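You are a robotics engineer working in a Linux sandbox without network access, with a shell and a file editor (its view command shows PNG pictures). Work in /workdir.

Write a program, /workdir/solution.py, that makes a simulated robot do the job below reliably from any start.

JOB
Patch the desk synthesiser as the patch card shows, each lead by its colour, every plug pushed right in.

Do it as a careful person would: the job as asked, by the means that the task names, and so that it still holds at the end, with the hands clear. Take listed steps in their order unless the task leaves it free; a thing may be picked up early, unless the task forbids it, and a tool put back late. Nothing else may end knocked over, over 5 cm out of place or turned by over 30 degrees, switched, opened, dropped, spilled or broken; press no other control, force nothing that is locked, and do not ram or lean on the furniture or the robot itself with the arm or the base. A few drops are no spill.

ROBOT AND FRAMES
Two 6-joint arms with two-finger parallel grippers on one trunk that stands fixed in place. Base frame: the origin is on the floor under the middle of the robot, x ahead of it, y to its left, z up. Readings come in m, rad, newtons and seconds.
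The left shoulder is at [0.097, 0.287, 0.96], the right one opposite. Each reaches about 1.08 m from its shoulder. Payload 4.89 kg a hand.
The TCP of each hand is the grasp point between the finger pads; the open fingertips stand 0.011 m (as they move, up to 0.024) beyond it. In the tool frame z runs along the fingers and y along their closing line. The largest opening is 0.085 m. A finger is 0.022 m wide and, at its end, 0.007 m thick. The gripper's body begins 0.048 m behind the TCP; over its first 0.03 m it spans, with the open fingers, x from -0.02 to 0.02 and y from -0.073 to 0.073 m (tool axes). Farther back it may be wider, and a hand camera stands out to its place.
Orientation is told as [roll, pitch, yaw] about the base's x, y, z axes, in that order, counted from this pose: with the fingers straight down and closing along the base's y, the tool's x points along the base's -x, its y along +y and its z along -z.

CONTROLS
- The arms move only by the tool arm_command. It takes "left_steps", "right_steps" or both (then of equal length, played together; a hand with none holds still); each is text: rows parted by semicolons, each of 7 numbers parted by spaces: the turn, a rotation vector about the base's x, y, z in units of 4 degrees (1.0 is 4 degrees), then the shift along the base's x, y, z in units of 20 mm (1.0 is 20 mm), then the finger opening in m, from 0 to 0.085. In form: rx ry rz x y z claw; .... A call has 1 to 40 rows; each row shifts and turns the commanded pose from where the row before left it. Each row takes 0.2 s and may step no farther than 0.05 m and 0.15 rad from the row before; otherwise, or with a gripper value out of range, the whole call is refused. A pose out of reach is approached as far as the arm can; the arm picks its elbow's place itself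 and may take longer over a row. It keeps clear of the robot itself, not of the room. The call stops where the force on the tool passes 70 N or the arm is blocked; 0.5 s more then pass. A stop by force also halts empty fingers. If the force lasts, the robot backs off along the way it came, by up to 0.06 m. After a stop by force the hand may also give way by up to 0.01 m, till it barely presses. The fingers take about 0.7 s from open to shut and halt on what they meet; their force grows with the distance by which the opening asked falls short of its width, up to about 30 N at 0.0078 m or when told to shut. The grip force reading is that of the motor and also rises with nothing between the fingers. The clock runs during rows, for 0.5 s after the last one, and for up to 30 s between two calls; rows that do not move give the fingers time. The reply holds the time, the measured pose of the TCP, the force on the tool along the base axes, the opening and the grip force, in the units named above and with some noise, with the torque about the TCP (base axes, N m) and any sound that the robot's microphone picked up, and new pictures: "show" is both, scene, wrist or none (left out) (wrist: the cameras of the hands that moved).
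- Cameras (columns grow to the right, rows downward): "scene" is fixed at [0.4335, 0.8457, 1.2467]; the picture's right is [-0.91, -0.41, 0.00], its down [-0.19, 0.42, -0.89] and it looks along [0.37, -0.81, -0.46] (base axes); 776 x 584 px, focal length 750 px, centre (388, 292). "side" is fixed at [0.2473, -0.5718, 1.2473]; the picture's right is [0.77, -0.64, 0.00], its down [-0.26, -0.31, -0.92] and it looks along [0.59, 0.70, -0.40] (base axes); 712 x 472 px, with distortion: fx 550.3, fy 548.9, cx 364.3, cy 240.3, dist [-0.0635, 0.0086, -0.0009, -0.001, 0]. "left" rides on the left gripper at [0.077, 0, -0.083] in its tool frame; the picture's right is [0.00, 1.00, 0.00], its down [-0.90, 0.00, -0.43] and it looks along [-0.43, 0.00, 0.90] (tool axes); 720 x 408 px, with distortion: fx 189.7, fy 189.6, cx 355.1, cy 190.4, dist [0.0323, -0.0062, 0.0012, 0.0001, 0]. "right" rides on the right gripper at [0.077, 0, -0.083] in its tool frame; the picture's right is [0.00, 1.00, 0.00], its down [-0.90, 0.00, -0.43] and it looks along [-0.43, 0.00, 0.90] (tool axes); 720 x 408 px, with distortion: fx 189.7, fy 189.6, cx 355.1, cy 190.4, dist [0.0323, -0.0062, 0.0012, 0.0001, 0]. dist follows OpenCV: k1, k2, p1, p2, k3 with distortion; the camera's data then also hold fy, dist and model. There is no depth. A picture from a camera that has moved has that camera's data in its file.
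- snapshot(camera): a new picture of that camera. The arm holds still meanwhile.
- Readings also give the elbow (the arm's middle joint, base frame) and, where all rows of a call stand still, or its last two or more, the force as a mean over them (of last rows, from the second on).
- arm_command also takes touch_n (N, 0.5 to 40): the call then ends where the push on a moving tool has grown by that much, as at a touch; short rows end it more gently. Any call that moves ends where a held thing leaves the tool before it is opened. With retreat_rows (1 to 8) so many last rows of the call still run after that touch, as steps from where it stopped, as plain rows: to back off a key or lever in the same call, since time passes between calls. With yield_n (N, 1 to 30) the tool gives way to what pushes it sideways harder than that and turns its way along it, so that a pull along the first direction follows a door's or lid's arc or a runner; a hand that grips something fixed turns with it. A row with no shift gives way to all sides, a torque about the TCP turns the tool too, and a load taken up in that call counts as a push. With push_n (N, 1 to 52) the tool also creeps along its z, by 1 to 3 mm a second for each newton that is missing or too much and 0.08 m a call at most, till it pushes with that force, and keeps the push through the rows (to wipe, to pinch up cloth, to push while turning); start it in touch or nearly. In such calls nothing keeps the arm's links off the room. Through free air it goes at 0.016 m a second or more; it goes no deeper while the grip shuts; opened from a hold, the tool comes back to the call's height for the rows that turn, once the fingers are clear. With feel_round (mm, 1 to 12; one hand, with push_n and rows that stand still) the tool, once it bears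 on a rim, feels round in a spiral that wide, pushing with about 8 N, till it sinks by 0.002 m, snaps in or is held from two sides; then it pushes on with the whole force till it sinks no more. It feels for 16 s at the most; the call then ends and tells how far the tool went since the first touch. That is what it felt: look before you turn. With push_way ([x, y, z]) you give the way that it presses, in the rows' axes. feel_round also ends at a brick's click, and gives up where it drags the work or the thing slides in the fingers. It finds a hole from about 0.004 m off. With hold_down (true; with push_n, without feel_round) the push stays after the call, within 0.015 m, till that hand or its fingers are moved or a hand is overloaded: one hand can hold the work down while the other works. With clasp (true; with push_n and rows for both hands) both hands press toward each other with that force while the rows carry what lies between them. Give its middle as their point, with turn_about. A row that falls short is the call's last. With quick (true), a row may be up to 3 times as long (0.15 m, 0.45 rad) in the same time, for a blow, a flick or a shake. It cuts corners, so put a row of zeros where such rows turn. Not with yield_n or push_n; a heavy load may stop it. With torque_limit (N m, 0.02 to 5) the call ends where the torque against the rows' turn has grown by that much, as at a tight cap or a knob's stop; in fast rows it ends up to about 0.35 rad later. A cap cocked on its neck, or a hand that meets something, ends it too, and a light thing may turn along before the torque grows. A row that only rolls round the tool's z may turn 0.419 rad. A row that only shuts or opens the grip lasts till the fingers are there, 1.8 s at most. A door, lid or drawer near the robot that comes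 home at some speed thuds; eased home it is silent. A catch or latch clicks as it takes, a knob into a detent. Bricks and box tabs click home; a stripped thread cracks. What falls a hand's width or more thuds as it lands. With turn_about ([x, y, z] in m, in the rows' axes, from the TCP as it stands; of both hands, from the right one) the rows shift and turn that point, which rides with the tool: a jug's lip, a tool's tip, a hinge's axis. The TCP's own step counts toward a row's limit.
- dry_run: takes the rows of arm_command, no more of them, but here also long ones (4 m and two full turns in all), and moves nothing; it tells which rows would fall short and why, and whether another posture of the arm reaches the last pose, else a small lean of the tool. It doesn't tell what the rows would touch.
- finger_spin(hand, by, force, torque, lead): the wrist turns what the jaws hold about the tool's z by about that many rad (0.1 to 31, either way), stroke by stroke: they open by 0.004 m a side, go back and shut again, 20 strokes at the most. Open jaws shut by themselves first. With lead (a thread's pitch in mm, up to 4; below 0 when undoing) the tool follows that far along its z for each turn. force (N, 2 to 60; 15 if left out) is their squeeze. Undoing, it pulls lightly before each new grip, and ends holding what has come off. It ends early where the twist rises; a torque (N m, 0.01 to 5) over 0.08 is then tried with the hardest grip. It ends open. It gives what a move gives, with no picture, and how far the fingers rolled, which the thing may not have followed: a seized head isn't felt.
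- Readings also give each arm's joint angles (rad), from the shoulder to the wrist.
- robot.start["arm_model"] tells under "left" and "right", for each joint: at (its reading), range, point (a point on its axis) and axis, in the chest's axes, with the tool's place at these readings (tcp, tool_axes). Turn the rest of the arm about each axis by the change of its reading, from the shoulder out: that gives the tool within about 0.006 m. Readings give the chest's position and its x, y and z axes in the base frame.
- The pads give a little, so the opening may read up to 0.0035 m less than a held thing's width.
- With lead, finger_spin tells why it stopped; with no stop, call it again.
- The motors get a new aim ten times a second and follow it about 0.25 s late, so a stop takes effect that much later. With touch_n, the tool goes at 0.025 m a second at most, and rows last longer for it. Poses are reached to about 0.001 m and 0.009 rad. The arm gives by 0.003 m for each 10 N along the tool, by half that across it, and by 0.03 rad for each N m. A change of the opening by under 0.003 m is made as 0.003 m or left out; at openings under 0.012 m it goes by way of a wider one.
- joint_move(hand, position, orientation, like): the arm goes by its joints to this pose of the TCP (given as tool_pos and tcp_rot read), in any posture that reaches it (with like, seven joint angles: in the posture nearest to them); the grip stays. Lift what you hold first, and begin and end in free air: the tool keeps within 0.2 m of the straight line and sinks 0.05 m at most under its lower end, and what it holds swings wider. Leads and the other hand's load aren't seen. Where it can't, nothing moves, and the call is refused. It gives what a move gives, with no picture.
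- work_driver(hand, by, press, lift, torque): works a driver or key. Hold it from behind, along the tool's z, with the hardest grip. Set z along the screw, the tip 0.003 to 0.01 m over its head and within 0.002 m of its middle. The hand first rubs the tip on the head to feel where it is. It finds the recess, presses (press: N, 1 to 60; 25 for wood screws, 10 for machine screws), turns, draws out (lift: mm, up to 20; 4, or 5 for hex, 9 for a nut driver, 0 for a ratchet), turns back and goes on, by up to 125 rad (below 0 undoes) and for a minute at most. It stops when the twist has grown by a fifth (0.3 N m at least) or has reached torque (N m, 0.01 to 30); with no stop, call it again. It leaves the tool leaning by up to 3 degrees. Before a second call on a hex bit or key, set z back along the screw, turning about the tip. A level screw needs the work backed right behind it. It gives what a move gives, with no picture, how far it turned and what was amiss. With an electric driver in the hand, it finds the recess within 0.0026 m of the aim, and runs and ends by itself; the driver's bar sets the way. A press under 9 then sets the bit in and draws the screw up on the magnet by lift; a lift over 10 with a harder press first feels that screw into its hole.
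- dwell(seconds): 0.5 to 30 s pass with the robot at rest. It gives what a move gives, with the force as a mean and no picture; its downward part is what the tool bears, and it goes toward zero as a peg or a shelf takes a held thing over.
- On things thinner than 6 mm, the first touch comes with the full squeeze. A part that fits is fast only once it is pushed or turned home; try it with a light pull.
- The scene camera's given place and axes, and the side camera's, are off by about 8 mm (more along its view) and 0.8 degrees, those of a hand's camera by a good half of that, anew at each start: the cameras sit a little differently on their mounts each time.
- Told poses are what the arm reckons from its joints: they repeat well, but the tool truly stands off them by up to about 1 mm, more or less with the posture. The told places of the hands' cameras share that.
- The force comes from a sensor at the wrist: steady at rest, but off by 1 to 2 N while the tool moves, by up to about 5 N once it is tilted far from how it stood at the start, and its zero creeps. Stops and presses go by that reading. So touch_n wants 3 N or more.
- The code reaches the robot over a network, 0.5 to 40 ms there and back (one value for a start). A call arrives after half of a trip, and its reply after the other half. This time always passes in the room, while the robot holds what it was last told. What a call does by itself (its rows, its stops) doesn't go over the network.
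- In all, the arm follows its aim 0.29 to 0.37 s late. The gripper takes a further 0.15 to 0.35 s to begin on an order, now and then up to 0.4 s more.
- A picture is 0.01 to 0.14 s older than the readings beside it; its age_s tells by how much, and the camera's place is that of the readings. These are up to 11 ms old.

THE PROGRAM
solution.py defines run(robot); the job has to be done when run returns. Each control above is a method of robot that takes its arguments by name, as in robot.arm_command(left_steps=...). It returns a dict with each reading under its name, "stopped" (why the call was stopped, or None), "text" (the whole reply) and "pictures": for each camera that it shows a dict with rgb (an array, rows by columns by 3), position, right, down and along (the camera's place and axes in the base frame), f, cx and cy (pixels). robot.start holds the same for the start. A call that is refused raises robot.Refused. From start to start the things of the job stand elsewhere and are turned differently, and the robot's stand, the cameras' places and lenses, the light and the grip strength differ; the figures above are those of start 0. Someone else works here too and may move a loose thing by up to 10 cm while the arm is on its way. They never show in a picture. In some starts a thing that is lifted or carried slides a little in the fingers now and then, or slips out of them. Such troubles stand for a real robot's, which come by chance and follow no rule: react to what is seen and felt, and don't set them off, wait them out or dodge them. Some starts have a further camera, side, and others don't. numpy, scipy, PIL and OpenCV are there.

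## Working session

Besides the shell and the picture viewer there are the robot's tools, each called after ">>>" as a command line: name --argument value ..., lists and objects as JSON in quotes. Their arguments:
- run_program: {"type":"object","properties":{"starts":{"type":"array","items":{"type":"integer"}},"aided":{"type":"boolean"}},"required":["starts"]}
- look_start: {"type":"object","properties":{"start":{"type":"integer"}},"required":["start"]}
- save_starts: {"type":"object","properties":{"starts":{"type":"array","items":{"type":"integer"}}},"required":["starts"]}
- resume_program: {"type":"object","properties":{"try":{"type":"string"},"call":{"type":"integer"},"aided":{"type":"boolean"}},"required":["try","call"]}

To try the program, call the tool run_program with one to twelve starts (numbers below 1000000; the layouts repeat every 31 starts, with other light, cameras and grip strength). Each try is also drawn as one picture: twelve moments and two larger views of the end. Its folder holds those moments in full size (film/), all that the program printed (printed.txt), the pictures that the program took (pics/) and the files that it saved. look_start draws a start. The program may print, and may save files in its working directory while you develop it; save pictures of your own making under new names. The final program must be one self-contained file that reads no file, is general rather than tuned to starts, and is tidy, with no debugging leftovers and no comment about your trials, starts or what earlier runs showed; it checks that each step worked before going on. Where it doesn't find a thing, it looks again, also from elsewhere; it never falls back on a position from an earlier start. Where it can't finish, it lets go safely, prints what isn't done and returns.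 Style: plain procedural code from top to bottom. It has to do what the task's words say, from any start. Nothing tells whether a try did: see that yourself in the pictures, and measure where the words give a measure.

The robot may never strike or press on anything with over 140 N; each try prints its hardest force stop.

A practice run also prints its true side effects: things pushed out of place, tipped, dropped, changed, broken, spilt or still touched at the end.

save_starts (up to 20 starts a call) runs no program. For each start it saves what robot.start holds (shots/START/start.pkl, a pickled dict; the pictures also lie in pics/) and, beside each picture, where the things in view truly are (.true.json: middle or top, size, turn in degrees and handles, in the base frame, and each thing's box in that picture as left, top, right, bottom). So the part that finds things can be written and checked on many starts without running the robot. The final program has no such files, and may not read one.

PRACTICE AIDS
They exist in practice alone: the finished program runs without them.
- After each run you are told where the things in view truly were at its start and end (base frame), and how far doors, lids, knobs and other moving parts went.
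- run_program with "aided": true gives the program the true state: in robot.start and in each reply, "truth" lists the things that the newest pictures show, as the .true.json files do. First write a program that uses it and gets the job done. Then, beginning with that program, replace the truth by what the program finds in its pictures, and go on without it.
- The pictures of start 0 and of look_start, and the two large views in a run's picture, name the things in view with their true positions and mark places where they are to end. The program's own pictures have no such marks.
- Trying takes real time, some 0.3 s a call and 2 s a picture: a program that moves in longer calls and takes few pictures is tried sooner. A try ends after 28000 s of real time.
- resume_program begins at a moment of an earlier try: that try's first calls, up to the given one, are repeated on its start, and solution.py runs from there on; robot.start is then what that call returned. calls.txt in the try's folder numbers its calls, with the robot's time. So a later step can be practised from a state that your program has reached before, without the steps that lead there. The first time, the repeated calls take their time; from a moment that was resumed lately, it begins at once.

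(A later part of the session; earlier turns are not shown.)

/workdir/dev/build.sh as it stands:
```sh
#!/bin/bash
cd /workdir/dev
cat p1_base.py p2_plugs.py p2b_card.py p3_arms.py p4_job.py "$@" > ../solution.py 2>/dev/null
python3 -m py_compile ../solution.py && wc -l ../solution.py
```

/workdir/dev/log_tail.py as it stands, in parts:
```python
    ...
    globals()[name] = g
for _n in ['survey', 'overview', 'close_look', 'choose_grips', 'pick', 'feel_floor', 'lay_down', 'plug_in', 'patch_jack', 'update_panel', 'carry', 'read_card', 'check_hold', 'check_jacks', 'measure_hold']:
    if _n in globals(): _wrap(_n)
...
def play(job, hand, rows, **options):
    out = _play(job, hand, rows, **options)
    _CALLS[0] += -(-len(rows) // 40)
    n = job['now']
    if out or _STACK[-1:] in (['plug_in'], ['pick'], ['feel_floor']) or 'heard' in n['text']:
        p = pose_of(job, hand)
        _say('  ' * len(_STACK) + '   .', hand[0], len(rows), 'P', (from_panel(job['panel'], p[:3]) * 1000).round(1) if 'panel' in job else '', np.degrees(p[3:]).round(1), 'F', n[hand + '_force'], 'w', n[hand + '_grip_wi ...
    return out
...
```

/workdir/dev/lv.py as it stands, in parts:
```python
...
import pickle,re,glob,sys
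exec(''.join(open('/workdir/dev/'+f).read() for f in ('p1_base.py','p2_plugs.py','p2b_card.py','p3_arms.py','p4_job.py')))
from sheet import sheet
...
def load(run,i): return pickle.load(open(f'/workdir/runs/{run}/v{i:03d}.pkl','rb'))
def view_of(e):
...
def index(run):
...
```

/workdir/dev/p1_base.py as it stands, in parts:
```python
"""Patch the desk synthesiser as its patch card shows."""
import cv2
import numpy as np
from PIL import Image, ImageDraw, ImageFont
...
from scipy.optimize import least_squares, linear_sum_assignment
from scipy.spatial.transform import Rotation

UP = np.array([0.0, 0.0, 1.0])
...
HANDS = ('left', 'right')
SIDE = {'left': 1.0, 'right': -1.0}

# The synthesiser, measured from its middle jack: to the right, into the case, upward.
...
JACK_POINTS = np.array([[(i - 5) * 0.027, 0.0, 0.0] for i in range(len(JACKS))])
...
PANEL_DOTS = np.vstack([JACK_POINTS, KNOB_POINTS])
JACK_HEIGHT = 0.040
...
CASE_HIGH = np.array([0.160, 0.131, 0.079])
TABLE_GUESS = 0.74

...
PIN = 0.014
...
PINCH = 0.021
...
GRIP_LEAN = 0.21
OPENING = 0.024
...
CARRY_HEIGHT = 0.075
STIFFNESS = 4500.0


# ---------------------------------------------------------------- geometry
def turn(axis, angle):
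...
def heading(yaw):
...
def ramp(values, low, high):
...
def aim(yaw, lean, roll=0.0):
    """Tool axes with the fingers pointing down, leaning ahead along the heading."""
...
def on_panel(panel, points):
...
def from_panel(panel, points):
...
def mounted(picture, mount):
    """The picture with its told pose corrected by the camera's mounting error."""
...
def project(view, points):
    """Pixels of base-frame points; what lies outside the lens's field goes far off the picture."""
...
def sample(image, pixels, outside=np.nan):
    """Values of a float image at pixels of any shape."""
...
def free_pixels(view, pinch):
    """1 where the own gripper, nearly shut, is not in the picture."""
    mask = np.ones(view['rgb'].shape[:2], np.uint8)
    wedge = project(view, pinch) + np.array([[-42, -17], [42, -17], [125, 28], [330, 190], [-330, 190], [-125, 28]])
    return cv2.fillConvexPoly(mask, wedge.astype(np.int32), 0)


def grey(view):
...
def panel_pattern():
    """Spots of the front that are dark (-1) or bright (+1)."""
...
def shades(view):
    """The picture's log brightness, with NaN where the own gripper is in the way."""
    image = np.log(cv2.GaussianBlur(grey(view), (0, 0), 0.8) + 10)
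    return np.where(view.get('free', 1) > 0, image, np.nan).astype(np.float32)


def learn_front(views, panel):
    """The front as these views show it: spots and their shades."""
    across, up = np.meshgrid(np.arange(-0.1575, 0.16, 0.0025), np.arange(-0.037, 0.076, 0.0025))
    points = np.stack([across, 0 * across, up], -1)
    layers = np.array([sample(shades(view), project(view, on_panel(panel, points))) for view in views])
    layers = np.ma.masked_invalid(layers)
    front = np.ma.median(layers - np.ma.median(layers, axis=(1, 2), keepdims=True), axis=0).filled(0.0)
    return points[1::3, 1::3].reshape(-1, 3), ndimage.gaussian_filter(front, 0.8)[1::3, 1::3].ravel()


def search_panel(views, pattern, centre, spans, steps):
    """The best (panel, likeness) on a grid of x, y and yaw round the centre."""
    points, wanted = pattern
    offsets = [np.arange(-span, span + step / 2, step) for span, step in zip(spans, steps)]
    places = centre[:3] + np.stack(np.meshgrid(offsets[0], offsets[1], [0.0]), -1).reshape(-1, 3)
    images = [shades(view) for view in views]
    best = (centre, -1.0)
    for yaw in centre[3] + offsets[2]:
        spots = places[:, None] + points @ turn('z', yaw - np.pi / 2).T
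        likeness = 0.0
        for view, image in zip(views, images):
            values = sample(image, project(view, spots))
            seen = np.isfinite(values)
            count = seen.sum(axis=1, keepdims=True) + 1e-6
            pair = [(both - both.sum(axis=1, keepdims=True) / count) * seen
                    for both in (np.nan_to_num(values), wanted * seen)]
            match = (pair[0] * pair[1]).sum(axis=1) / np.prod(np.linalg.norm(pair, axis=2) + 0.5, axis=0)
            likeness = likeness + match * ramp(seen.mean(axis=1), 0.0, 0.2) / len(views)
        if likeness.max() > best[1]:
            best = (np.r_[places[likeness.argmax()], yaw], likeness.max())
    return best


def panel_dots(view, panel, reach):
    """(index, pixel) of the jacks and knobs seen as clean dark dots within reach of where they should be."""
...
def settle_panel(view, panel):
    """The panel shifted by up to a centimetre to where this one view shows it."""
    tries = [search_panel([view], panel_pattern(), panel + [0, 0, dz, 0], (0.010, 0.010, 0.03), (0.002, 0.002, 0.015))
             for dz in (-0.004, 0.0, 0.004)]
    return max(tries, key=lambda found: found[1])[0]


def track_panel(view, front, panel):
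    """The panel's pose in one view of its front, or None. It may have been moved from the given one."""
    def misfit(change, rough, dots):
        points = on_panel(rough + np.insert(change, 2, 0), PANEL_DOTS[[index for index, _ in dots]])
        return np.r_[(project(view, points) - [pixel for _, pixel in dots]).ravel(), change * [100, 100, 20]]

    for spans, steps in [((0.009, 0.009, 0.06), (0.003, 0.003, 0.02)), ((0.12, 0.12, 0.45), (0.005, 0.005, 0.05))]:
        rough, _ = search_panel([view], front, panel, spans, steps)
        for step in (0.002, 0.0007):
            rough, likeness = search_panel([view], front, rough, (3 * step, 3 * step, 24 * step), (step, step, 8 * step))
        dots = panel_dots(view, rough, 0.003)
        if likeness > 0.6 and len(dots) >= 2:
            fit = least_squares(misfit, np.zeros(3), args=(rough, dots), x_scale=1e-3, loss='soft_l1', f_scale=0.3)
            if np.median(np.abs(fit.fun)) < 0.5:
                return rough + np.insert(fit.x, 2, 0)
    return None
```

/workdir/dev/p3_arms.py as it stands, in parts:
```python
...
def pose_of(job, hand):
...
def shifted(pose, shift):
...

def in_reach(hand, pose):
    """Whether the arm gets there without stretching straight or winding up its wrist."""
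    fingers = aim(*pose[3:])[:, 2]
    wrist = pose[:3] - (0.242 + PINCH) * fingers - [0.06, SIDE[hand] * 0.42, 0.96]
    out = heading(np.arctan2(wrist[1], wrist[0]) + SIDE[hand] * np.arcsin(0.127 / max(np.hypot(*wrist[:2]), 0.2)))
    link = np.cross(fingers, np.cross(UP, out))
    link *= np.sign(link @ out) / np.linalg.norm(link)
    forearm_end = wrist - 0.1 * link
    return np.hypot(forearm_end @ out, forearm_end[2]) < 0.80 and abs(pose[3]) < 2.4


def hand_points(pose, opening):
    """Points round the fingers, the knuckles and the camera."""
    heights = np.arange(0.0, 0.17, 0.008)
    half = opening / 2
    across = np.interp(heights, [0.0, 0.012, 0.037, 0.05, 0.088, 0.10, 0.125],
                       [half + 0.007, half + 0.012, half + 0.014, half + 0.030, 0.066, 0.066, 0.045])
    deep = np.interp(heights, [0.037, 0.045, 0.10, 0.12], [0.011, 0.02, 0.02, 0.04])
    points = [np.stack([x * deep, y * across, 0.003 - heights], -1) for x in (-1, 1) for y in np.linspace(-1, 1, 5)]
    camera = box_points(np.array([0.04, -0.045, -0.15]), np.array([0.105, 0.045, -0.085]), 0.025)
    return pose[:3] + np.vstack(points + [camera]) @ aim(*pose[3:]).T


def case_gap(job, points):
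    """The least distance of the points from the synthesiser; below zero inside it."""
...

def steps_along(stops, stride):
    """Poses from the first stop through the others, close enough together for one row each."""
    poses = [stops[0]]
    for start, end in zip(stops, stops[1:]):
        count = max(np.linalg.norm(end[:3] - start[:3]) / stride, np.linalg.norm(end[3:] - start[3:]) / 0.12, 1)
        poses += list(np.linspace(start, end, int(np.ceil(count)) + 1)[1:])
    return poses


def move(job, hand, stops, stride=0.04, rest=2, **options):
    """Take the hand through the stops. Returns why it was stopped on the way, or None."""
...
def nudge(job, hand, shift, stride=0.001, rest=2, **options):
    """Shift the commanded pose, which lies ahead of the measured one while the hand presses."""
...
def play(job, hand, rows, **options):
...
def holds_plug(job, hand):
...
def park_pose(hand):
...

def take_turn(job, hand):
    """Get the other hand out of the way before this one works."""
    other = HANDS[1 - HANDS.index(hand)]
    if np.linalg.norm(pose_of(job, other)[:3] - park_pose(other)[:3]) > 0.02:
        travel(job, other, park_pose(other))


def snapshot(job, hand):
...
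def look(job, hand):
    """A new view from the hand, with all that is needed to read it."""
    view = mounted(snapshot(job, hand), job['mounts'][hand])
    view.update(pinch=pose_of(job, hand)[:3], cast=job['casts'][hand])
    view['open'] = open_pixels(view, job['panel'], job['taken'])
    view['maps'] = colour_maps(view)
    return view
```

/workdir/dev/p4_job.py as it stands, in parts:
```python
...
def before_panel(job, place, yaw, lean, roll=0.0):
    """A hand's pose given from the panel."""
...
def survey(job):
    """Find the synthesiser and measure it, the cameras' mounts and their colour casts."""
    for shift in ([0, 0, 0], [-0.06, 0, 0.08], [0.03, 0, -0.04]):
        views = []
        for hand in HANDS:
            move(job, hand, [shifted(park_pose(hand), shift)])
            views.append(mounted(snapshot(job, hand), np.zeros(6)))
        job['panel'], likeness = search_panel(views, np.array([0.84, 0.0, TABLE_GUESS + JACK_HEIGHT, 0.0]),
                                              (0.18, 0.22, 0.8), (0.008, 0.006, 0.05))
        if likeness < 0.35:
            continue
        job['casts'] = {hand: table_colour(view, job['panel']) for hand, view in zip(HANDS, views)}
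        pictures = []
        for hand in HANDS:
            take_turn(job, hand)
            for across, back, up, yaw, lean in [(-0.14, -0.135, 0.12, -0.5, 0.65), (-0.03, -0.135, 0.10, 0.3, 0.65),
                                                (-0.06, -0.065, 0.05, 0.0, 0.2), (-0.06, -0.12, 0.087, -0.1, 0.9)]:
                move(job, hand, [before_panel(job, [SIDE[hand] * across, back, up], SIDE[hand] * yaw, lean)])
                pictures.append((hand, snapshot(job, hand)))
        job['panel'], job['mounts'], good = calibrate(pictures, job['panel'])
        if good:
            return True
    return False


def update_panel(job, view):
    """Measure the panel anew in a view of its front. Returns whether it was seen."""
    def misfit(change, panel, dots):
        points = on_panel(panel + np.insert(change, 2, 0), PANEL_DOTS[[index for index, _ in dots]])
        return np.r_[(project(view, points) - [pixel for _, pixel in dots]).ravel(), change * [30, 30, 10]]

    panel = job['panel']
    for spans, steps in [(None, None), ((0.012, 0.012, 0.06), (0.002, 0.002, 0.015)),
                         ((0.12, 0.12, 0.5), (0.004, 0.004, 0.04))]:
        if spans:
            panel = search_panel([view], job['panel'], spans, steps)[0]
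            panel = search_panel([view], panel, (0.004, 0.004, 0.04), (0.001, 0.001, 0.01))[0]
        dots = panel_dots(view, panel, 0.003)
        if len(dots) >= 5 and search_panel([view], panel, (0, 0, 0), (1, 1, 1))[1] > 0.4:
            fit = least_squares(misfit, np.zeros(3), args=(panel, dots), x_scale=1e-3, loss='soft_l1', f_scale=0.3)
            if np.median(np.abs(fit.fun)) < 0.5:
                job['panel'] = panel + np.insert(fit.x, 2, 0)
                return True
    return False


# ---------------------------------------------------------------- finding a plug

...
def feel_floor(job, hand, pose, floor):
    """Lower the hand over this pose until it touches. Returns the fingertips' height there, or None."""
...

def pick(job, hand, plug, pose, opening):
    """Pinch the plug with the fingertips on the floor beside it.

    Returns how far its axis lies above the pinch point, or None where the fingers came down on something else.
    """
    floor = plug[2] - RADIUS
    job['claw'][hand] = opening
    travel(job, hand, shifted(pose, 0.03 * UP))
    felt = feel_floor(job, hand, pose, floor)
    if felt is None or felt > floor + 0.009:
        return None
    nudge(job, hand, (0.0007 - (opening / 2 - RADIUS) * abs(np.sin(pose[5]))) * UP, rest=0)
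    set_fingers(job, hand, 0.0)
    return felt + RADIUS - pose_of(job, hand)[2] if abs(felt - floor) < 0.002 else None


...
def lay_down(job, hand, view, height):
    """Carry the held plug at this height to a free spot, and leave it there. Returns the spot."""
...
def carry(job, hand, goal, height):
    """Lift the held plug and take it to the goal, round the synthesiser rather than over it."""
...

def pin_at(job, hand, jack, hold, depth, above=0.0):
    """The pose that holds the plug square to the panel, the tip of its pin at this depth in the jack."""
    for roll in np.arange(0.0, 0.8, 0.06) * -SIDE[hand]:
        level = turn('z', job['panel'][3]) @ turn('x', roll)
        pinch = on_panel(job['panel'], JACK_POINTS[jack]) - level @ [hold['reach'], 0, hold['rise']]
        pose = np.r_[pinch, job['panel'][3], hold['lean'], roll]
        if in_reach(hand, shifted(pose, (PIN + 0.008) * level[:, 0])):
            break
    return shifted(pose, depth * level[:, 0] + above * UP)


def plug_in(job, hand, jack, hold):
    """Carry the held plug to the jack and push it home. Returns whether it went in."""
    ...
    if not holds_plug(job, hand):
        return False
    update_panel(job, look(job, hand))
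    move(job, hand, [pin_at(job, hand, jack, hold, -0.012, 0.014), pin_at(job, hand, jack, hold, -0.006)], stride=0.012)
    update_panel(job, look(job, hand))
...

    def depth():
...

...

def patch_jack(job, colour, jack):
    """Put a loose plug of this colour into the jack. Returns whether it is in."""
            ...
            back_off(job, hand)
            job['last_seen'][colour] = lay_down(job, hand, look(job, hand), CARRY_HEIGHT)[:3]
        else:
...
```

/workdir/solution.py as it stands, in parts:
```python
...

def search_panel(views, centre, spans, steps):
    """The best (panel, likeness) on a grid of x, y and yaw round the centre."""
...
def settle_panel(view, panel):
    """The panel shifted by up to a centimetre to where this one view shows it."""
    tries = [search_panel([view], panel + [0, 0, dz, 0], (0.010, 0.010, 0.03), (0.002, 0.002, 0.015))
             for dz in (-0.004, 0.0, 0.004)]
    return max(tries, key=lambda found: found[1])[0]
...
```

View /workdir/view/a.png

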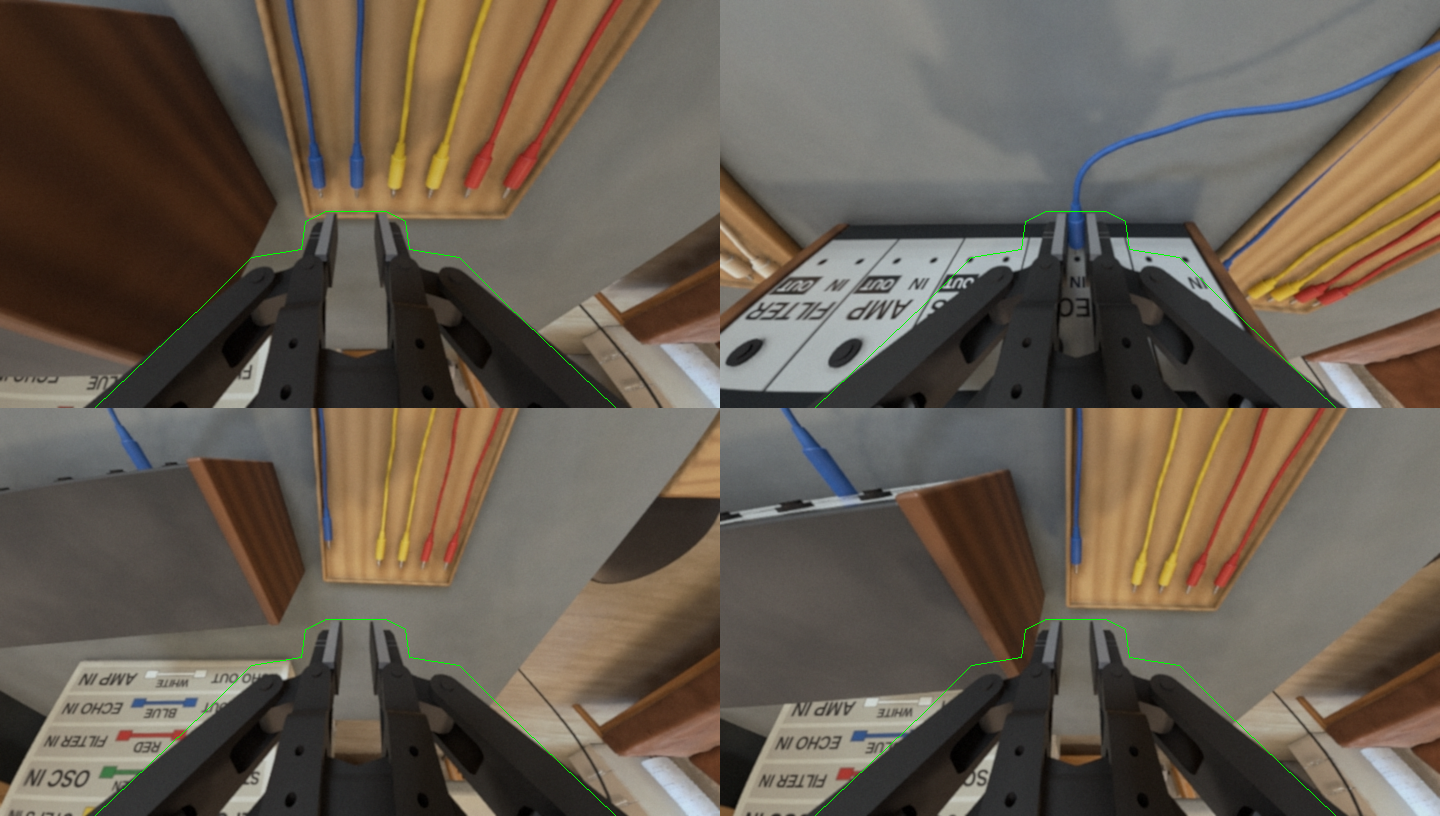

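```bash
cd /workdir/dev; python3 - <<'E'
s=open('p1_base.py').read()
a=s.index('def learn_front'); b=s.index('def search_panel')
s=s[:a]+s[b:]
s=s.replace("def search_panel(views, pattern, centre, spans, steps):","def search_panel(views, centre, spans, steps):").replace("points, wanted = pattern\n","points, wanted = panel_pattern()\n")
s=s.replace("search_panel([view], panel_pattern(), panel","search_panel([view], panel").replace("ramp(seen.mean(axis=1), 0.0, 0.2)","ramp(seen.mean(axis=1), 0.0, 0.7)")
s=s.replace("""    wedge = project(view, pinch) + np.array([[-42, -17], [42, -17], [125, 28], [330, 190], [-330, 190], [-125, 28]])
    return cv2.fillConvexPoly(mask, wedge.astype(np.int32), 0)""","""    half = np.array([[30, -16], [50, -6], [54, 22], [104, 30], [150, 76], [310, 230]])
    outline = project(view, pinch) + np.vstack([half, half[::-1] * [-1, 1]])
    return cv2.fillPoly(mask, [outline.astype(np.int32)], 0)""")
a=s.index('def track_panel')
s=s[:a]+'''def refit_panel(view, panel, least_dots):
    """The panel's pose made exact by the dots in one view, or None where they do not bear it out."""
    def misfit(change):
        points = on_panel(panel + np.insert(change, 2, 0), PANEL_DOTS[[index for index, _ in dots]])
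        return np.r_[(project(view, points) - [pixel for _, pixel in dots]).ravel(), change * [100, 100, 20]]

    dots = panel_dots(view, panel, 0.003)
    if len(dots) < least_dots:
        return None
    fit = least_squares(misfit, np.zeros(3), x_scale=1e-3, loss='soft_l1', f_scale=0.3)
    return panel + np.insert(fit.x, 2, 0) if np.median(np.abs(fit.fun)) < 0.5 else None


def track_panel(view, panel):
    """The panel's pose in a view of its whole front, or None. It may have been moved from the given one."""
    for spans, steps in [((0.13, 0.13, 0.48), (0.005, 0.005, 0.04)), ((0.006, 0.006, 0.05), (0.001, 0.001, 0.01))]:
        panel, likeness = search_panel([view], panel, spans, steps)
    return refit_panel(view, panel, 5) if likeness > 0.4 else None
'''
open('p1_base.py','w').write(s)

s=open('p3_arms.py').read()
a=s.index('def in_reach'); b=s.index('def hand_points')
s=s[:a]+'''def wrist_of(hand, pose):
    """The wrist's outer and inner joint, and the heading of the plane that the arm bends in."""
    fingers = aim(*pose[3:])[:, 2]
    outer = pose[:3] - (0.242 + PINCH) * fingers
    x, y, _ = outer - ARM_ROOT[hand]
    out = heading(np.arctan2(y, x) + SIDE[hand] * np.arcsin(0.127 / max(np.hypot(x, y), 0.2)))
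    link = np.cross(fingers, np.cross(UP, out))
    return outer, outer - 0.1 * link * np.sign(link @ out) / np.linalg.norm(link), out


def in_reach(hand, pose):
    """Whether the arm gets there without stretching straight or winding up its wrist."""
    _, inner, out = wrist_of(hand, pose)
    stretch = inner - ARM_ROOT[hand]
    return np.hypot(stretch @ out, stretch[2]) < 0.80 and abs(pose[3]) < 2.4


'''+s[b:]
s=s.replace('''def steps_along''','''def hands_gap(poses):
    """The least distance between the two hands, wrists and forearms at these poses."""
    balls = []
    for hand, pose in poses.items():
        outer, inner, out = wrist_of(hand, pose)
        forearm = inner + SIDE[hand] * 0.127 * np.cross(UP, out)
        joints = [0.4 * pose[:3] + 0.6 * outer, outer, inner, forearm, forearm - 0.2 * out]
        arm = np.vstack([np.linspace(a, b, 5) for a, b in zip(joints, joints[1:])])
        fingers = hand_points(pose, OPENING)
        balls.append((np.vstack([arm, fingers]), np.r_[np.full(len(arm), 0.06), np.zeros(len(fingers))]))
    (first, first_radii), (second, second_radii) = balls
    return (cdist(first, second) - first_radii[:, None] - second_radii).min()


def steps_along''')
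s=s.replace('''def take_turn(job, hand):
    """Get the other hand out of the way before this one works."""
    other = HANDS[1 - HANDS.index(hand)]
''','''def take_turn(job, hand):
    """Get the other hand out of the way before this one works."""
    other = OTHER[hand]
''')
s=s.replace("view.update(pinch=pose_of(job, hand)[:3], cast=job['casts'][hand])","view.update(free=free_pixels(view, pose_of(job, hand)[:3]), cast=job['casts'][hand])")
open('p3_arms.py','w').write(s)
s=open('p1_base.py').read()
s=s.replace("from scipy.spatial.transform","from scipy.spatial.distance import cdist\nfrom scipy.spatial.transform")
s=s.replace("SIDE = {'left': 1.0, 'right': -1.0}\n","OTHER = {'left': 'right', 'right': 'left'}\nSIDE = {'left': 1.0, 'right': -1.0}\nARM_ROOT = {hand: np.array([0.06, SIDE[hand] * 0.42, 0.96]) for hand in HANDS}\n")
s=s.replace("STIFFNESS = 4500.0\n","STIFFNESS = 4500.0\nHOLD_DOWN = 35\n")
open('p1_base.py','w').write(s)

s=open('p4_job.py').read()
a=s.index('def update_panel'); b=s.index('# ---------------------------------------------------------------- finding a plug')
s=s[:a]+'''def viewing_pose(job, hand, across):
    """A pose above the front of the case from which the hand's camera sees the panel."""
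    poses = [before_panel(job, [np.clip(across, -0.11, 0.11), -back, 0.09], 0.0, 0.55) for back in (0.10, 0.13, 0.17)]
    return next((pose for pose in poses if in_reach(hand, pose)), poses[-1])


def update_panel(job, hand):
    """Measure the panel anew from a viewing pose, or else from farther back. Returns the view, or None."""
    for back in (0.0, 0.05, 0.05):
        if back:
            move(job, hand, [shifted(pose_of(job, hand), back * (0.4 * UP - heading(job['panel'][3])))], stride=0.02)
        view = look(job, hand)
        panel = track_panel(view, job['panel'])
        if panel is not None:
            job['panel'] = panel
            return view
    return None


'''+s[b:]
a=s.index('def plug_in(job'); b=s.index('def patch_jack')
s=s[:a]+'''def holding_pose(job, hand, jack, working_poses):
    """Where this hand presses on the case: near the jack, but clear of the hand that works there."""
    best = (-np.inf, None)
    for across in np.linspace(-0.13, 0.13, 9):
        for yaw in np.array([0.3, 0.7, 1.1, 1.5]) * -SIDE[hand]:
            for lean in (0.1, 0.3, 0.5):
                pose = np.r_[on_panel(job['panel'], [across, 0.08, CASE_HIGH[2] + 0.006]), yaw, lean, 0.0]
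                if in_reach(hand, pose) and in_reach(hand, shifted(pose, 0.04 * UP)):
                    gap = min(hands_gap({hand: pose, OTHER[hand]: working}) for working in working_poses)
                    score = 6 * min(gap, 0.05) - abs(across - JACK_POINTS[jack, 0]) - 0.02 * lean
                    best = max(best, (score, pose), key=lambda entry: entry[0])
    return best[1]


def hold_case(job, hand, jack, working_poses):
    """Press the synthesiser down with this hand, so that a push on a plug does not slide it away."""
    pose = holding_pose(job, hand, jack, working_poses)
    if pose is None:
        return False
    job['claw'][hand] = 0.0
    above = shifted(pose, 0.035 * UP)
    move(job, hand, [shifted(above, 0.04 * UP - 0.08 * heading(pose[3])), above], rest=1)
    top = job['panel'][2] + CASE_HIGH[2]
    felt = feel_floor(job, hand, pose, top)
    if felt is None or abs(felt - top) > 0.005:
        return False
    play(job, hand, [np.zeros(6)] * 5, push_n=HOLD_DOWN, push_way=[0, 0, -1], hold_down=True)
    return True


def release_case(job, hand):
    pose = pose_of(job, hand)
    if pose[2] < park_pose(hand)[2] - 0.02:
        nudge(job, hand, 0.02 * UP, stride=0.005, rest=0)
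        job['claw'][hand] = OPENING
        move(job, hand, [shifted(pose, 0.07 * UP - 0.08 * heading(pose[3])), park_pose(hand)], rest=0)


def push_home(job, hand, mouth):
    """Feel the pin into the jack before it and push until it snaps. Returns whether it did."""
    inward = heading(mouth[3])

    def depth():
        return (pose_of(job, hand)[:3] - mouth[:3]) @ inward

    def push():
        return (resting - job['now'][hand + '_force']) @ inward

    move(job, hand, [shifted(mouth, -0.004 * inward)], stride=0.002)
    resting = np.array(job['now'][hand + '_force'])
    job['heard'] = ''
    move(job, hand, [shifted(mouth, 0.009 * inward)], stride=0.0012, rest=0, touch_n=8)
    if depth() < 0.0035:
        play(job, hand, [np.zeros(6)] * 5, feel_round=6, push_n=15, push_way=list(inward))
        if depth() < 0.0035:
            return False
        move(job, hand, [shifted(mouth, depth() * inward)], stride=0.001)
    for step in [PIN + 0.004 - depth() - push() / STIFFNESS] + [0.002] * 5:
        if 'snap' in job['heard'] or push() > 42 or depth() > PIN + 0.005:
            break
        nudge(job, hand, step * inward, stride=0.0015, rest=1)
    nudge(job, hand, -max(push(), 0) / STIFFNESS * inward, stride=0.002, rest=0)
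    return 'snap' in job['heard']


def plug_in(job, hand, jack, hold):
    """Carry the held plug to the jack and push it home. Returns whether it went in."""
    carry(job, hand, viewing_pose(job, hand, JACK_POINTS[jack, 0]), CARRY_HEIGHT)
    for _ in range(3):
        if not holds_plug(job, hand) or update_panel(job, hand) is None:
            return False
        working_poses = [pose_of(job, hand), pin_at(job, hand, jack, hold, PIN), pin_at(job, hand, jack, hold, 0, 0.03)]
        before = job['panel']
        if hold_case(job, OTHER[hand], jack, working_poses) and update_panel(job, hand) is not None \\
                and np.linalg.norm(job['panel'][:3] - before[:3]) < 0.02:
            break
        release_case(job, OTHER[hand])
    else:
        return False
    move(job, hand, [pin_at(job, hand, jack, hold, *place) for place in [(-0.04, 0.04), (-0.012, 0.014), (-0.006, 0.0)]],
         stride=0.018)
    panel = refit_panel(look(job, hand), job['panel'], 3)
    job['panel'] = job['panel'] if panel is None else panel
    return holds_plug(job, hand) and push_home(job, hand, pin_at(job, hand, jack, hold, 0.0))


def back_off(job, hand):
    """Take both hands from the case, this one to where it has a view of the panel."""
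    pose = pose_of(job, hand)
    across, back, up = from_panel(job['panel'], pose[:3])
    stops = [before_panel(job, [across, -0.07, max(up, 0.045)], 0.0, GRIP_LEAN, pose[5])] if back > -0.07 else []
    move(job, hand, stops + [viewing_pose(job, hand, across)], stride=0.025)
    release_case(job, OTHER[hand])


'''+s[b:]
s=s.replace("update_panel(job, look(job, hand))\n            return True","update_panel(job, hand)\n            return True")
s=s.replace("""            job['last_seen'][colour] = lay_down(job, hand, look(job, hand), CARRY_HEIGHT)[:3]""","""            move(job, hand, [before_panel(job, [JACK_POINTS[jack, 0], -0.09, 0.05], 0.0, GRIP_LEAN)], stride=0.02)
            job['last_seen'][colour] = lay_down(job, hand, look(job, hand), CARRY_HEIGHT)[:3]""")
s=s.replace("def pick(job","def pick(job")
open('p4_job.py','w').write(s)
s=open('log_tail.py').read()
s=s.replace("'measure_hold']","'measure_hold', 'hold_case', 'push_home', 'holding_pose']").replace("(['plug_in'], ['pick'], ['feel_floor'])","(['push_home'], ['pick'], ['hold_case'])")
s+='''
_FAILS = [0]
_plug_in = plug_in
def plug_in(job, *a):
    out = _plug_in(job, *a)
    _FAILS[0] += not out
    return out
_find = find_plug
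def find_plug(job, *a):
    if _FAILS[0] > MAX_FAILS or job['now']['t'] > MAX_T:
        raise SystemError('dev stop')
    return _find(job, *a)
_run = run
def run(robot):
    try:
        _run(robot)
    except SystemError as e:
        print(e)
    print('fails', _FAILS[0], 'real %d' % (_time.time() - _T0))
MAX_FAILS, MAX_T = 2, 1100
'''
open('log_tail.py','w').write(s)
E
cat > t6.py <<'E'
from lv import *
import time
L=pickle.load(open('layouts.pkl','rb'))
hold={'reach':0.03,'rise':0,'lean':0.21}
res={}
for s in range(31):
    job={'panel':L[s][0]}
    for hand,jacks in (('left',(3,10,2,5,1,9)),('right',(7,4,6,0))):
        for j in jacks:
            W=[viewing_pose(job,hand,JACK_POINTS[j,0]),pin_at(job,hand,j,hold,PIN),pin_at(job,hand,j,hold,0,0.03)]
            t=time.time(); p=holding_pose(job,OTHER[hand],j,W); t=time.time()-t
            if p is None: print('none',s,j); continue
            gap=min(hands_gap({OTHER[hand]:p,hand:w}) for w in W)
            res.setdefault((hand,j),[]).append((gap,from_panel(job['panel'],p[:3])[0]-JACK_POINTS[j,0],abs(p[3]),p[4],in_reach(hand,W[0]),t))
for k,r in res.items():
    r=np.array(r); print(k,r.min(0).round(3),r.max(0).round(3))
run='009_start0'; J=load(run,10)['job']
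for i in range(2,10):
    e=load(run,i); e['job']=J; v=view_of(e)[1]; t=time.time(); p=track_panel(v,J['panel']+[0.03,0.04,0,0.1]); print(i,None if p is None else ((p-J['panel'])*1000).round(1),search_panel([v],J['panel'],(0,0,0),(1,1,1))[1].round(2),round(time.time()-t,2))
E
python3 t6.py
```

```text
('left', 3) [0.045 0.054 0.7   0.3   1.    0.026] [0.071 0.184 1.5   0.5   1.    0.326]
('left', 10) [-0.045 -0.005  0.7    0.3    1.     0.028] [ 0.048 -0.005  1.5    0.5    1.     0.345]
('left', 2) [0.046 0.081 0.7   0.3   1.    0.027] [0.069 0.179 1.5   0.5   1.    0.32 ]
('left', 5) [0.019 0.065 0.7   0.3   1.    0.026] [0.064 0.13  1.5   0.5   1.    0.31 ]
('left', 1) [0.045 0.075 0.3   0.3   1.    0.028] [0.068 0.173 1.5   0.5   1.    0.317]
('left', 9) [-0.045  0.022  0.7    0.5    1.     0.031] [0.054 0.022 1.5   0.5   1.    0.303]
('right', 7) [ 0.047 -0.119  0.7    0.3    1.     0.038] [ 0.064 -0.086  1.5    0.5    1.     0.304]
('right', 4) [ 0.041 -0.103  1.1    0.3    1.     0.038] [ 0.061 -0.038  1.5    0.5    1.     0.3  ]
('right', 6) [ 0.045 -0.125  0.7    0.3    1.     0.041] [ 0.064 -0.06   1.5    0.5    1.     0.305]
('right', 0) [-0.037  0.005  1.1    0.5    1.     0.038] [0.04  0.005 1.5   0.5   1.    0.307]
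2 None 0.76 0.53
3 None 0.76 0.45
4 None 0.55 0.47
5 [ 0.1 -0.1  0.  -1.4] 0.77 0.47
6 [0.4 0.2 0.  4.1] 0.76 0.49
7 None 0.74 0.39
8 None 0.5 0.4
9 [0.5 0.1 0.  4.4] 0.75 0.46
```

```bash
cd /workdir/dev; cat > t7.py <<'E'
from lv import *
import time
for run,J in (('009_start0',None),):
  J=load(run,10)['job']
  for i in range(2,10):
    e=load(run,i); e['job']=J; v=view_of(e)[1]; p=J['panel']+[0.03,0.04,0,0.1]
    for spans, steps in [((0.13, 0.13, 0.48), (0.005, 0.005, 0.04)), ((0.006, 0.006, 0.05), (0.001, 0.001, 0.01))]:
        p,l=search_panel([v],p,spans,steps); print(i,((p-J['panel'])*1000).round(1),round(l,2),end=' | ')
    print(len(panel_dots(v,p,0.003)),len(panel_dots(v,J['panel'],0.003)))
E
python3 t7.py
```

```text
2 [-5.  0.  0. 20.] 0.75 | 2 [-3.  0.  0. 20.] 0.77 | 4 11
3 [ 5.  0.  0. 20.] 0.78 | 3 [ 7.  0.  0. 10.] 0.79 | 1 14
4 [-5.  0.  0. 20.] 0.58 | 4 [-5.  1.  0. 10.] 0.6 | 1 10
5 [  5.   0.   0. -60.] 0.79 | 5 [  8.  -2.   0. -10.] 0.79 | 7 17
6 [ 5.  5.  0. 20.] 0.77 | 6 [ 4.  3.  0. 20.] 0.77 | 9 14
7 [ 5.  0.  0. 20.] 0.77 | 7 [ 8.  1.  0. -0.] 0.77 | 2 16
8 [ -10.   90.    0. -100.] 0.56 | 8 [  -7.   91.    0. -130.] 0.59 | 0 10
9 [ 5.  0.  0. 60.] 0.76 | 9 [ 8.  1.  0. 60.] 0.77 | 9 17
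```

```bash
cd /workdir/dev; python3 - <<'E'
s=open('p1_base.py').read()
s=s.replace('''def search_panel(views, centre, spans, steps):''','''def learn_front(views, panel):
    """The front as these views show it: spots and their shades."""
    across, up = np.meshgrid(np.arange(-0.1575, 0.16, 0.0025), np.arange(-0.037, 0.076, 0.0025))
    points = np.stack([across, 0 * across, up], -1)
    layers = np.ma.masked_invalid([sample(shades(view), project(view, on_panel(panel, points))) for view in views])
    front = np.ma.median(layers - np.ma.median(layers, axis=(1, 2), keepdims=True), axis=0).filled(0.0)
    return points[1::3, 1::3].reshape(-1, 3), ndimage.gaussian_filter(front, 0.6)[1::3, 1::3].ravel()


def search_panel(views, pattern, centre, spans, steps):''').replace("points, wanted = panel_pattern()\n","points, wanted = pattern\n")
s=s.replace("search_panel([view], panel + [0, 0, dz, 0], (0.010, 0.010, 0.03), (0.002, 0.002, 0.015))\n","search_panel([view], panel_pattern(), panel + [0, 0, dz, 0], (0.01, 0.01, 0.03), (0.002, 0.002, 0.015))\n")
s=s.replace("""    \"\"\"The picture's log brightness, with NaN where the own gripper is in the way.\"\"\"
    image = np.log(cv2.GaussianBlur(grey(view), (0, 0), 0.8) + 10)""","""    \"\"\"The picture's log brightness, with NaN where the own gripper is in the way.\"\"\"
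    image = 2 * np.log(cv2.GaussianBlur(grey(view), (0, 0), 0.8) + 80)""")
a=s.index('def track_panel')
s=s[:a]+'''def track_panel(view, front, panel):
    """The panel's pose in a view of its whole front, or None. It may have been moved from the given one."""
    for span, turned in ((0.012, 0.05), (0.126, 0.45)):
        rough, _ = search_panel([view], front, panel, (span, span, turned), (0.006, 0.006, 0.05))
        for step in (0.002, 0.0007):
            rough, likeness = search_panel([view], front, rough, np.array([3, 3, 24]) * step, np.array([1, 1, 8]) * step)
        exact = refit_panel(view, rough, 5) if likeness > 0.75 - span else None
        if exact is not None:
            return exact
    return None
'''
open('p1_base.py','w').write(s)
s=open('p4_job.py').read()
s=s.replace("search_panel(views, np.array([0.84, 0.0, TABLE_GUESS + JACK_HEIGHT, 0.0]),\n                                              (0.18","search_panel(views, panel_pattern(), np.array([0.84, 0.0, JACK_GUESS, 0.0]),\n                                              (0.18")
s=s.replace("track_panel(view, job['panel'])","track_panel(view, job['front'], job['panel'])")
s=s.replace("pictures.append((hand, snapshot(job, hand)))","""picture = snapshot(job, hand)
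                picture['free'] = free_pixels(mounted(picture, np.zeros(6)), pose_of(job, hand)[:3])
                pictures.append((hand, picture))""")
s=s.replace("""        if good:
            return True""","""        if good:
            job['front'] = learn_front([mounted(picture, job['mounts'][hand]) for hand, picture in pictures], job['panel'])
            return True""")
a=s.index("    best = (-np.inf, None)\n    for across"); b=s.index("def hold_case")
s=s[:a]+'''    tries = []
    for across, depth, yaw, lean, roll in product(np.linspace(-0.14, 0.14, 8), (0.08, 0.105), (0.3, 0.7, 1.1, 1.5),
                                                  (0.2, 0.5), (0.0, 0.3, 0.55)):
        pose = np.r_[on_panel(job['panel'], [across, depth, CASE_HIGH[2] + 0.006]),
                     -SIDE[hand] * yaw, lean, -SIDE[hand] * roll]
        tries.append((abs(across - JACK_POINTS[jack, 0]) + depth + 0.02 * lean + 0.2 * roll, pose))
    best = (np.inf, None)
    for cost, pose in sorted(tries, key=lambda entry: entry[0]):
        if cost < best[0] and in_reach(hand, pose) and in_reach(hand, shifted(pose, 0.04 * UP)):
            points = hand_points(pose, 0.0)
            if case_gap(job, points[np.linalg.norm(points - pose[:3], axis=1) > 0.05]) > 0.012:
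                gap = min(hands_gap({hand: pose, OTHER[hand]: working}) for working in working_poses)
                best = min(best, (cost + 8 * max(0.045 - gap, 0), pose), key=lambda entry: entry[0])
    return best[1]


'''+s[b:]
open('p4_job.py','w').write(s)
s=open('p1_base.py').read()
s=s.replace("TABLE_GUESS = 0.74","JACK_GUESS = 0.78").replace('import cv2\n','from itertools import product\n\nimport cv2\n')
open('p1_base.py','w').write(s)
E
cat > t7.py <<'E'
from lv import *
import time
run='009_start0'
J=load(run,10)['job']; views=[]
for i in range(2,10):
    e=load(run,i); e['job']=J; views.append(view_of(e)[1])
front=learn_front(views,J['panel'])
for k,v in enumerate(views):
    t=time.time(); p=track_panel(v,front,J['panel']+[0.03,0.04,0,0.1]); q=J['panel']
    lks=[search_panel([v],front,np.r_[on_panel(q,[k*0.027,0,0]),q[3]],(0.008,0.008,0.04),(0.002,0.002,0.02))[1] for k in (0,-2,-1,1,2)]
    print(k,None if p is None else ((p-J['panel'])*1000).round(1),np.round(lks,2),round(time.time()-t,2))
for i in (0,1):
    v=mounted(load(run,i)['pic'],np.zeros(6)); views.append(v)
print(search_panel(views[-2:],panel_pattern(),np.array([0.84,0,0.78,0]),(0.18,0.22,0.8),(0.008,0.006,0.05)),J['panel'])
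E
python3 t7.py; sed -i '/^run=.009/,$d' t6.py; sed -i 's/abs(p\[3\]),p\[4\],/abs(p[3]),p[4],abs(p[5]),/' t6.py; python3 t6.py
```

```text
0 [ 0.1 -0.1  0.  -1.2] [0.92 0.67 0.73 0.78 0.75] 1.99
1 [-0.2  0.1  0.  -0.2] [0.92 0.72 0.75 0.78 0.77] 1.84
2 [-0.   0.   0.   0.8] [0.69 0.5  0.55 0.59 0.65] 1.8
3 [-0.1 -0.1  0.   0.1] [0.87 0.66 0.69 0.73 0.68] 1.83
4 [0.1 0.  0.  1.1] [0.92 0.75 0.79 0.75 0.68] 1.88
5 [-0.1 -0.   0.  -2.1] [0.89 0.71 0.74 0.74 0.7 ] 1.9
6 [ 0.   0.1  0.  -0.3] [0.66 0.62 0.6  0.5  0.46] 1.88
7 [0.2 0.  0.  1.1] [0.86 0.72 0.71 0.66 0.64] 1.81
(array([0.812, 0.074, 0.78 , 0.1  ]), np.float64(0.7148511634958177)) [0.8109 0.0765 0.78   0.1142]
('left', 3) [0.043 0.074 0.3   0.5   0.    1.    0.037] [0.058 0.154 1.5   0.5   0.    1.    0.282]
('left', 10) [-0.042  0.005  0.7    0.5    0.     1.     0.036] [0.056 0.005 1.5   0.5   0.3   1.    0.411]
('left', 2) [0.04  0.061 0.7   0.5   0.    1.    0.024] [0.071 0.181 1.5   0.5   0.    1.    0.216]
('left', 5) [0.028 0.02  0.7   0.5   0.    1.    0.055] [0.064 0.14  1.5   0.5   0.    1.    0.238]
('left', 1) [0.041 0.048 0.3   0.5   0.    1.    0.021] [0.064 0.168 1.5   0.5   0.    1.    0.182]
('left', 9) [-0.041 -0.008  0.7    0.2    0.     1.     0.052] [0.058 0.032 1.5   0.5   0.3   1.    0.418]
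('right', 7) [ 0.041 -0.114  0.7    0.5    0.     1.     0.023] [ 0.057 -0.034  1.5    0.5    0.     1.     0.265]
('right', 4) [ 0.045 -0.113  1.1    0.5    0.     1.     0.059] [ 0.058 -0.033  1.5    0.5    0.     1.     0.306]
('right', 6) [ 0.042 -0.127  0.7    0.5    0.     1.     0.036] [ 0.061 -0.047  1.5    0.5    0.     1.     0.246]
('right', 0) [-0.013 -0.005  0.7    0.5    0.     1.     0.041] [ 0.056 -0.005  1.5    0.5    0.55   1.     0.373]
```

```bash
cd /workdir/dev; python3 - <<'E'
s=open('p1_base.py').read()
a=s.index('def track_panel')
s=s[:a]+'''def track_panel(view, front, panel):
    """The panel's pose in a view of its whole front, or None. It may have been moved from the given one."""
    sparse = (front[0][::3], front[1][::3])
    found = []
    for rough in (panel, search_panel([view], sparse, panel, (0.126, 0.126, 0.48), (0.007, 0.007, 0.06))[0]):
        for step in (0.003, 0.001):
            rough, likeness = search_panel([view], front, rough, np.array([3, 3, 24]) * step, np.array([1, 1, 8]) * step)
        found.append((likeness, rough))
    likeness, rough = max(found, key=lambda entry: entry[0])
    return refit_panel(view, rough, 5) if likeness > 0.55 else None
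'''
open('p1_base.py','w').write(s)
s=open('p4_job.py').read()
a=s.index("def pin_at"); b=s.index("def hold_case")
s=s[:a]+'''def pin_at(job, jack, hold, roll, depth, above=0.0):
    """The pose that holds the plug square to the panel, the tip of its pin at this depth in the jack."""
    level = turn('z', job['panel'][3]) @ turn('x', roll)
    pinch = on_panel(job['panel'], JACK_POINTS[jack] + [0, depth, above]) - level @ [hold['reach'], 0, hold['rise']]
    return np.r_[pinch, job['panel'][3], hold['lean'], roll]


def holding_poses(job, hand, jack):
    """(cost, pose) of the ways for this hand to press on top of the case, those near the jack first."""
    tries = []
    for across, depth, yaw, lean, roll in product(np.linspace(-0.14, 0.14, 8), (0.08, 0.105), (0.3, 0.7, 1.1, 1.5),
                                                  (0.2, 0.5, 0.75), (0.0, 0.35)):
        pose = np.r_[on_panel(job['panel'], [across, depth, CASE_HIGH[2] + 0.006]),
                     -SIDE[hand] * yaw, lean, -SIDE[hand] * roll]
        if in_reach(hand, shifted(pose, 0.04 * UP)):
            points = hand_points(pose, 0.0)
            if case_gap(job, points[np.linalg.norm(points - pose[:3], axis=1) > 0.05]) > 0.012:
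                tries.append((abs(across - JACK_POINTS[jack, 0]) + depth + 0.1 * lean ** 2 + 0.2 * roll, pose))
    return sorted(tries, key=lambda entry: entry[0])


def plan_hands(job, hand, jack, hold):
    """The roll of the hand that plugs in and the pose of the one that holds the case, both clear of each other."""
    holders = holding_poses(job, OTHER[hand], jack)
    best = (np.inf, None, None)
    for roll in np.arange(0.0, 0.75, 0.1) * -SIDE[hand]:
        working = [pin_at(job, jack, hold, roll, PIN + 0.005), pin_at(job, jack, hold, roll, -0.04, 0.04)]
        if not in_reach(hand, working[0]):
            continue
        for cost, pose in holders:
            cost += 0.25 * abs(roll)
            if cost < best[0]:
                gap = min(hands_gap({hand: place, OTHER[hand]: pose}) for place in working)
                best = min(best, (cost + 8 * max(0.035 - gap, 0), roll, pose), key=lambda entry: entry[0])
    return best[1:]


'''+s[b:]
s=s.replace('''def hold_case(job, hand, jack, working_poses):''','def hold_case(job, hand, pose):').replace('''    pose = holding_pose(job, hand, jack, working_poses)
    if pose is None:
        return False
    job['claw'][hand] = 0.0''',"    job['claw'][hand] = 0.0")
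a=s.index("def plug_in(job"); b=s.index("def back_off")
s=s[:a]+'''def plug_in(job, hand, jack, hold):
    """Carry the held plug to the jack and push it home. Returns whether it went in."""
    carry(job, hand, viewing_pose(job, hand, JACK_POINTS[jack, 0]), CARRY_HEIGHT)
    for _ in range(3):
        if not holds_plug(job, hand) or update_panel(job, hand) is None:
            return False
        planned = job['panel']
        roll, holder = plan_hands(job, hand, jack, hold)
        if holder is None:
            return False
        if hold_case(job, OTHER[hand], holder) and update_panel(job, hand) is not None \\
                and np.linalg.norm(job['panel'][:3] - planned[:3]) < 0.02:
            break
        release_case(job, OTHER[hand])
    else:
        return False
    approach = [(-0.04, 0.04), (-0.012, 0.014), (-0.006, 0.0)]
    move(job, hand, [pin_at(job, jack, hold, roll, *place) for place in approach], stride=0.02)
    panel = refit_panel(look(job, hand), job['panel'], 3)
    job['panel'] = job['panel'] if panel is None else panel
    return holds_plug(job, hand) and push_home(job, hand, pin_at(job, jack, hold, roll, 0.0))


'''+s[b:]
s=s.replace("""    poses = [before_panel(job, [np.clip(across, -0.11, 0.11), -back, 0.09], 0.0, 0.55) for back in (0.10, 0.13, 0.17)]
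""","""    across = SIDE[hand] * np.clip(SIDE[hand] * across, -0.11, 0.02)
    poses = [before_panel(job, [across, -back, 0.09], 0.0, 0.55) for back in (0.10, 0.13, 0.17)]
""")
open('p4_job.py','w').write(s)
s=open('log_tail.py').read()
s=s.replace("'holding_pose'","'plan_hands'")
open('log_tail.py','w').write(s)
E
cat > t6.py <<'E'
from lv import *
import time
L=pickle.load(open('layouts.pkl','rb'))
hold={'reach':0.03,'rise':0,'lean':0.21}
res={}
for s in range(31):
    job={'panel':L[s][0]}
    for hand,jacks in (('left',(3,10,5,1,9)),('right',(7,4,0))):
        for j in jacks:
            t=time.time(); roll,p=plan_hands(job,hand,j,hold); t=time.time()-t
            if p is None: print('none',s,j); continue
            W=[pin_at(job,j,hold,roll,PIN),pin_at(job,j,hold,roll,0,0.03)]
            gap=min(hands_gap({OTHER[hand]:p,hand:w}) for w in W)
            V=viewing_pose(job,hand,JACK_POINTS[j,0])
            vg=min(hands_gap({OTHER[hand]:shifted(p,d),hand:V}) for d in (0,0.035*UP,0.075*UP-0.08*heading(p[3])))
            res.setdefault((hand,j),[]).append((gap,vg,from_panel(job['panel'],p[:3])[0]-JACK_POINTS[j,0],abs(p[3]),p[4],abs(p[5]),abs(roll),in_reach(hand,V),t))
            if min(gap,vg)<0.015: print(s,j,L[s][0].round(2),np.round(res[(hand,j)][-1],3))
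for k,r in res.items():
    r=np.array(r); print(k,r.min(0).round(3),r.max(0).round(3))
E
python3 t6.py; python3 t7.py | head -8
```

```text
23 10 [0.86 0.03 0.78 0.48] [0.007 0.02  0.005 0.7   0.5   0.    0.6   1.    0.421]
('left', 3) [0.034 0.053 0.034 0.7   0.2   0.    0.    1.    0.082] [0.052 0.137 0.154 1.5   0.5   0.    0.1   1.    0.342]
('left', 10) [0.007 0.02  0.005 0.7   0.2   0.    0.    1.    0.1  ] [0.052 0.198 0.005 1.5   0.75  0.    0.7   1.    0.719]
('left', 5) [0.032 0.057 0.02  0.7   0.2   0.    0.    1.    0.124] [0.049 0.154 0.1   1.5   0.75  0.    0.1   1.    0.402]
('left', 1) [0.035 0.036 0.048 0.3   0.2   0.    0.    1.    0.078] [0.064 0.143 0.168 1.5   0.5   0.    0.1   1.    0.28 ]
('left', 9) [ 0.027  0.073 -0.008  1.1    0.2    0.     0.     1.     0.113] [0.051 0.186 0.032 1.5   0.75  0.    0.7   1.    0.5  ]
('right', 7) [ 0.037  0.074 -0.114  0.7    0.2    0.     0.     1.     0.067] [ 0.054  0.15  -0.034  1.5    0.5    0.     0.1    1.     0.314]
('right', 4) [ 0.028  0.042 -0.113  1.1    0.2    0.     0.     1.     0.115] [ 0.052  0.151 -0.033  1.5    0.75   0.     0.2    1.     0.345]
('right', 0) [ 0.023  0.073 -0.005  1.1    0.2    0.     0.     1.     0.101] [ 0.047  0.191 -0.005  1.5    0.75   0.     0.7    1.     0.855]
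0 [ 0.1 -0.1  0.  -1.1] [0.92 0.67 0.73 0.78 0.75] 0.54
1 [-0.2  0.1  0.  -0.2] [0.92 0.72 0.75 0.78 0.77] 0.51
2 None [0.69 0.5  0.55 0.59 0.65] 0.52
3 [-0.1 -0.1  0.  -0.1] [0.87 0.66 0.69 0.73 0.68] 0.54
4 [ 0.1 -0.   0.   1.2] [0.92 0.75 0.79 0.75 0.68] 0.51
5 [-0.1 -0.   0.  -2.1] [0.89 0.71 0.74 0.74 0.7 ] 0.52
6 [-0.2  0.1  0.  -2.5] [0.66 0.62 0.6  0.5  0.46] 0.54
7 [0.2 0.  0.  1.1] [0.86 0.72 0.71 0.66 0.64] 0.52
```

```bash
cd /workdir/dev; ./build.sh log_tail.py; cat > tr.py <<'E'
"""short summary of a run's trace"""
import re,sys
for run in sys.argv[1:]:
    print('==',run)
    line='';push=None
    for l in open(f'/workdir/runs/{run}/trace.txt'):
        m=re.search(r'> patch_jack (\w+ \d+) call (\d+) t (\S+) real (\d+)',l)
        if m:
            if line: print(line)
            line=f'{m.group(1)} c{m.group(2)} t{float(m.group(3)):.0f} r{m.group(4)}:'
        elif '> overview' in l: line+=' o'
        elif '< close_look None' in l: line+=' c?'
        elif '< choose_grips ()' in l: line+=' NOGRIP'
        elif '> pick' in l:
            v=[float(x) for x in re.findall(r'\[(.*?)\]',l)[1].split()]; line+=' P(y%.1f l%.2f r%.2f w%s)'%(v[3],v[4],v[5],re.search(r'\] (\S+) call',l).group(1)[3:5])
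        elif '< pick None' in l: line+='!'
        elif '> lay_down' in l: line+=' LD'
        elif '< update_panel None' in l: line+=' U?'
        elif '< hold_case False' in l: line+=' H?'
        elif '< plan_hands' in l: line+=' roll'+l.split('(')[1][:5]
        elif '> push_home' in l: push=[]
        elif '< push_home' in l: line+=' ['+' '.join(push[1:])+']'; push=None
        elif '< plug_in False' in l: line+=' FAIL'
        elif re.search(r'< (check_\w+|measure_hold|read_card)',l): line+=' '+l.strip()[2:70]
        elif push is not None:
            m=re.search(r'\. \w \d+ P \[(.*?)\] \[(.*?)\] F \[(.*?)\] w (\S+)(.*)',l)
            if m:
                p=[float(x) for x in m.group(1).split()]; f=[float(x) for x in m.group(3).split(',')]
                push.append('%.1f:%.0f%s'%(p[1],(f[0]**2+f[1]**2)**.5,'S' if 'snap' in l else 'F' if 'it sank' in l or 'felt' in l else 'x' if 'stopped' in l else ''))
        if 'heard' in l and 'snap' not in l: line+=' '+l[l.index('heard'):].strip()
        if 'stopped' in l and 'changed by as' not in l and 'it sank' not in l: line+=' STOP<'+l[l.index('stopped'):].strip()[11:90]+'>'
    print(line)
E
```

```text
1075 ../solution.py
```

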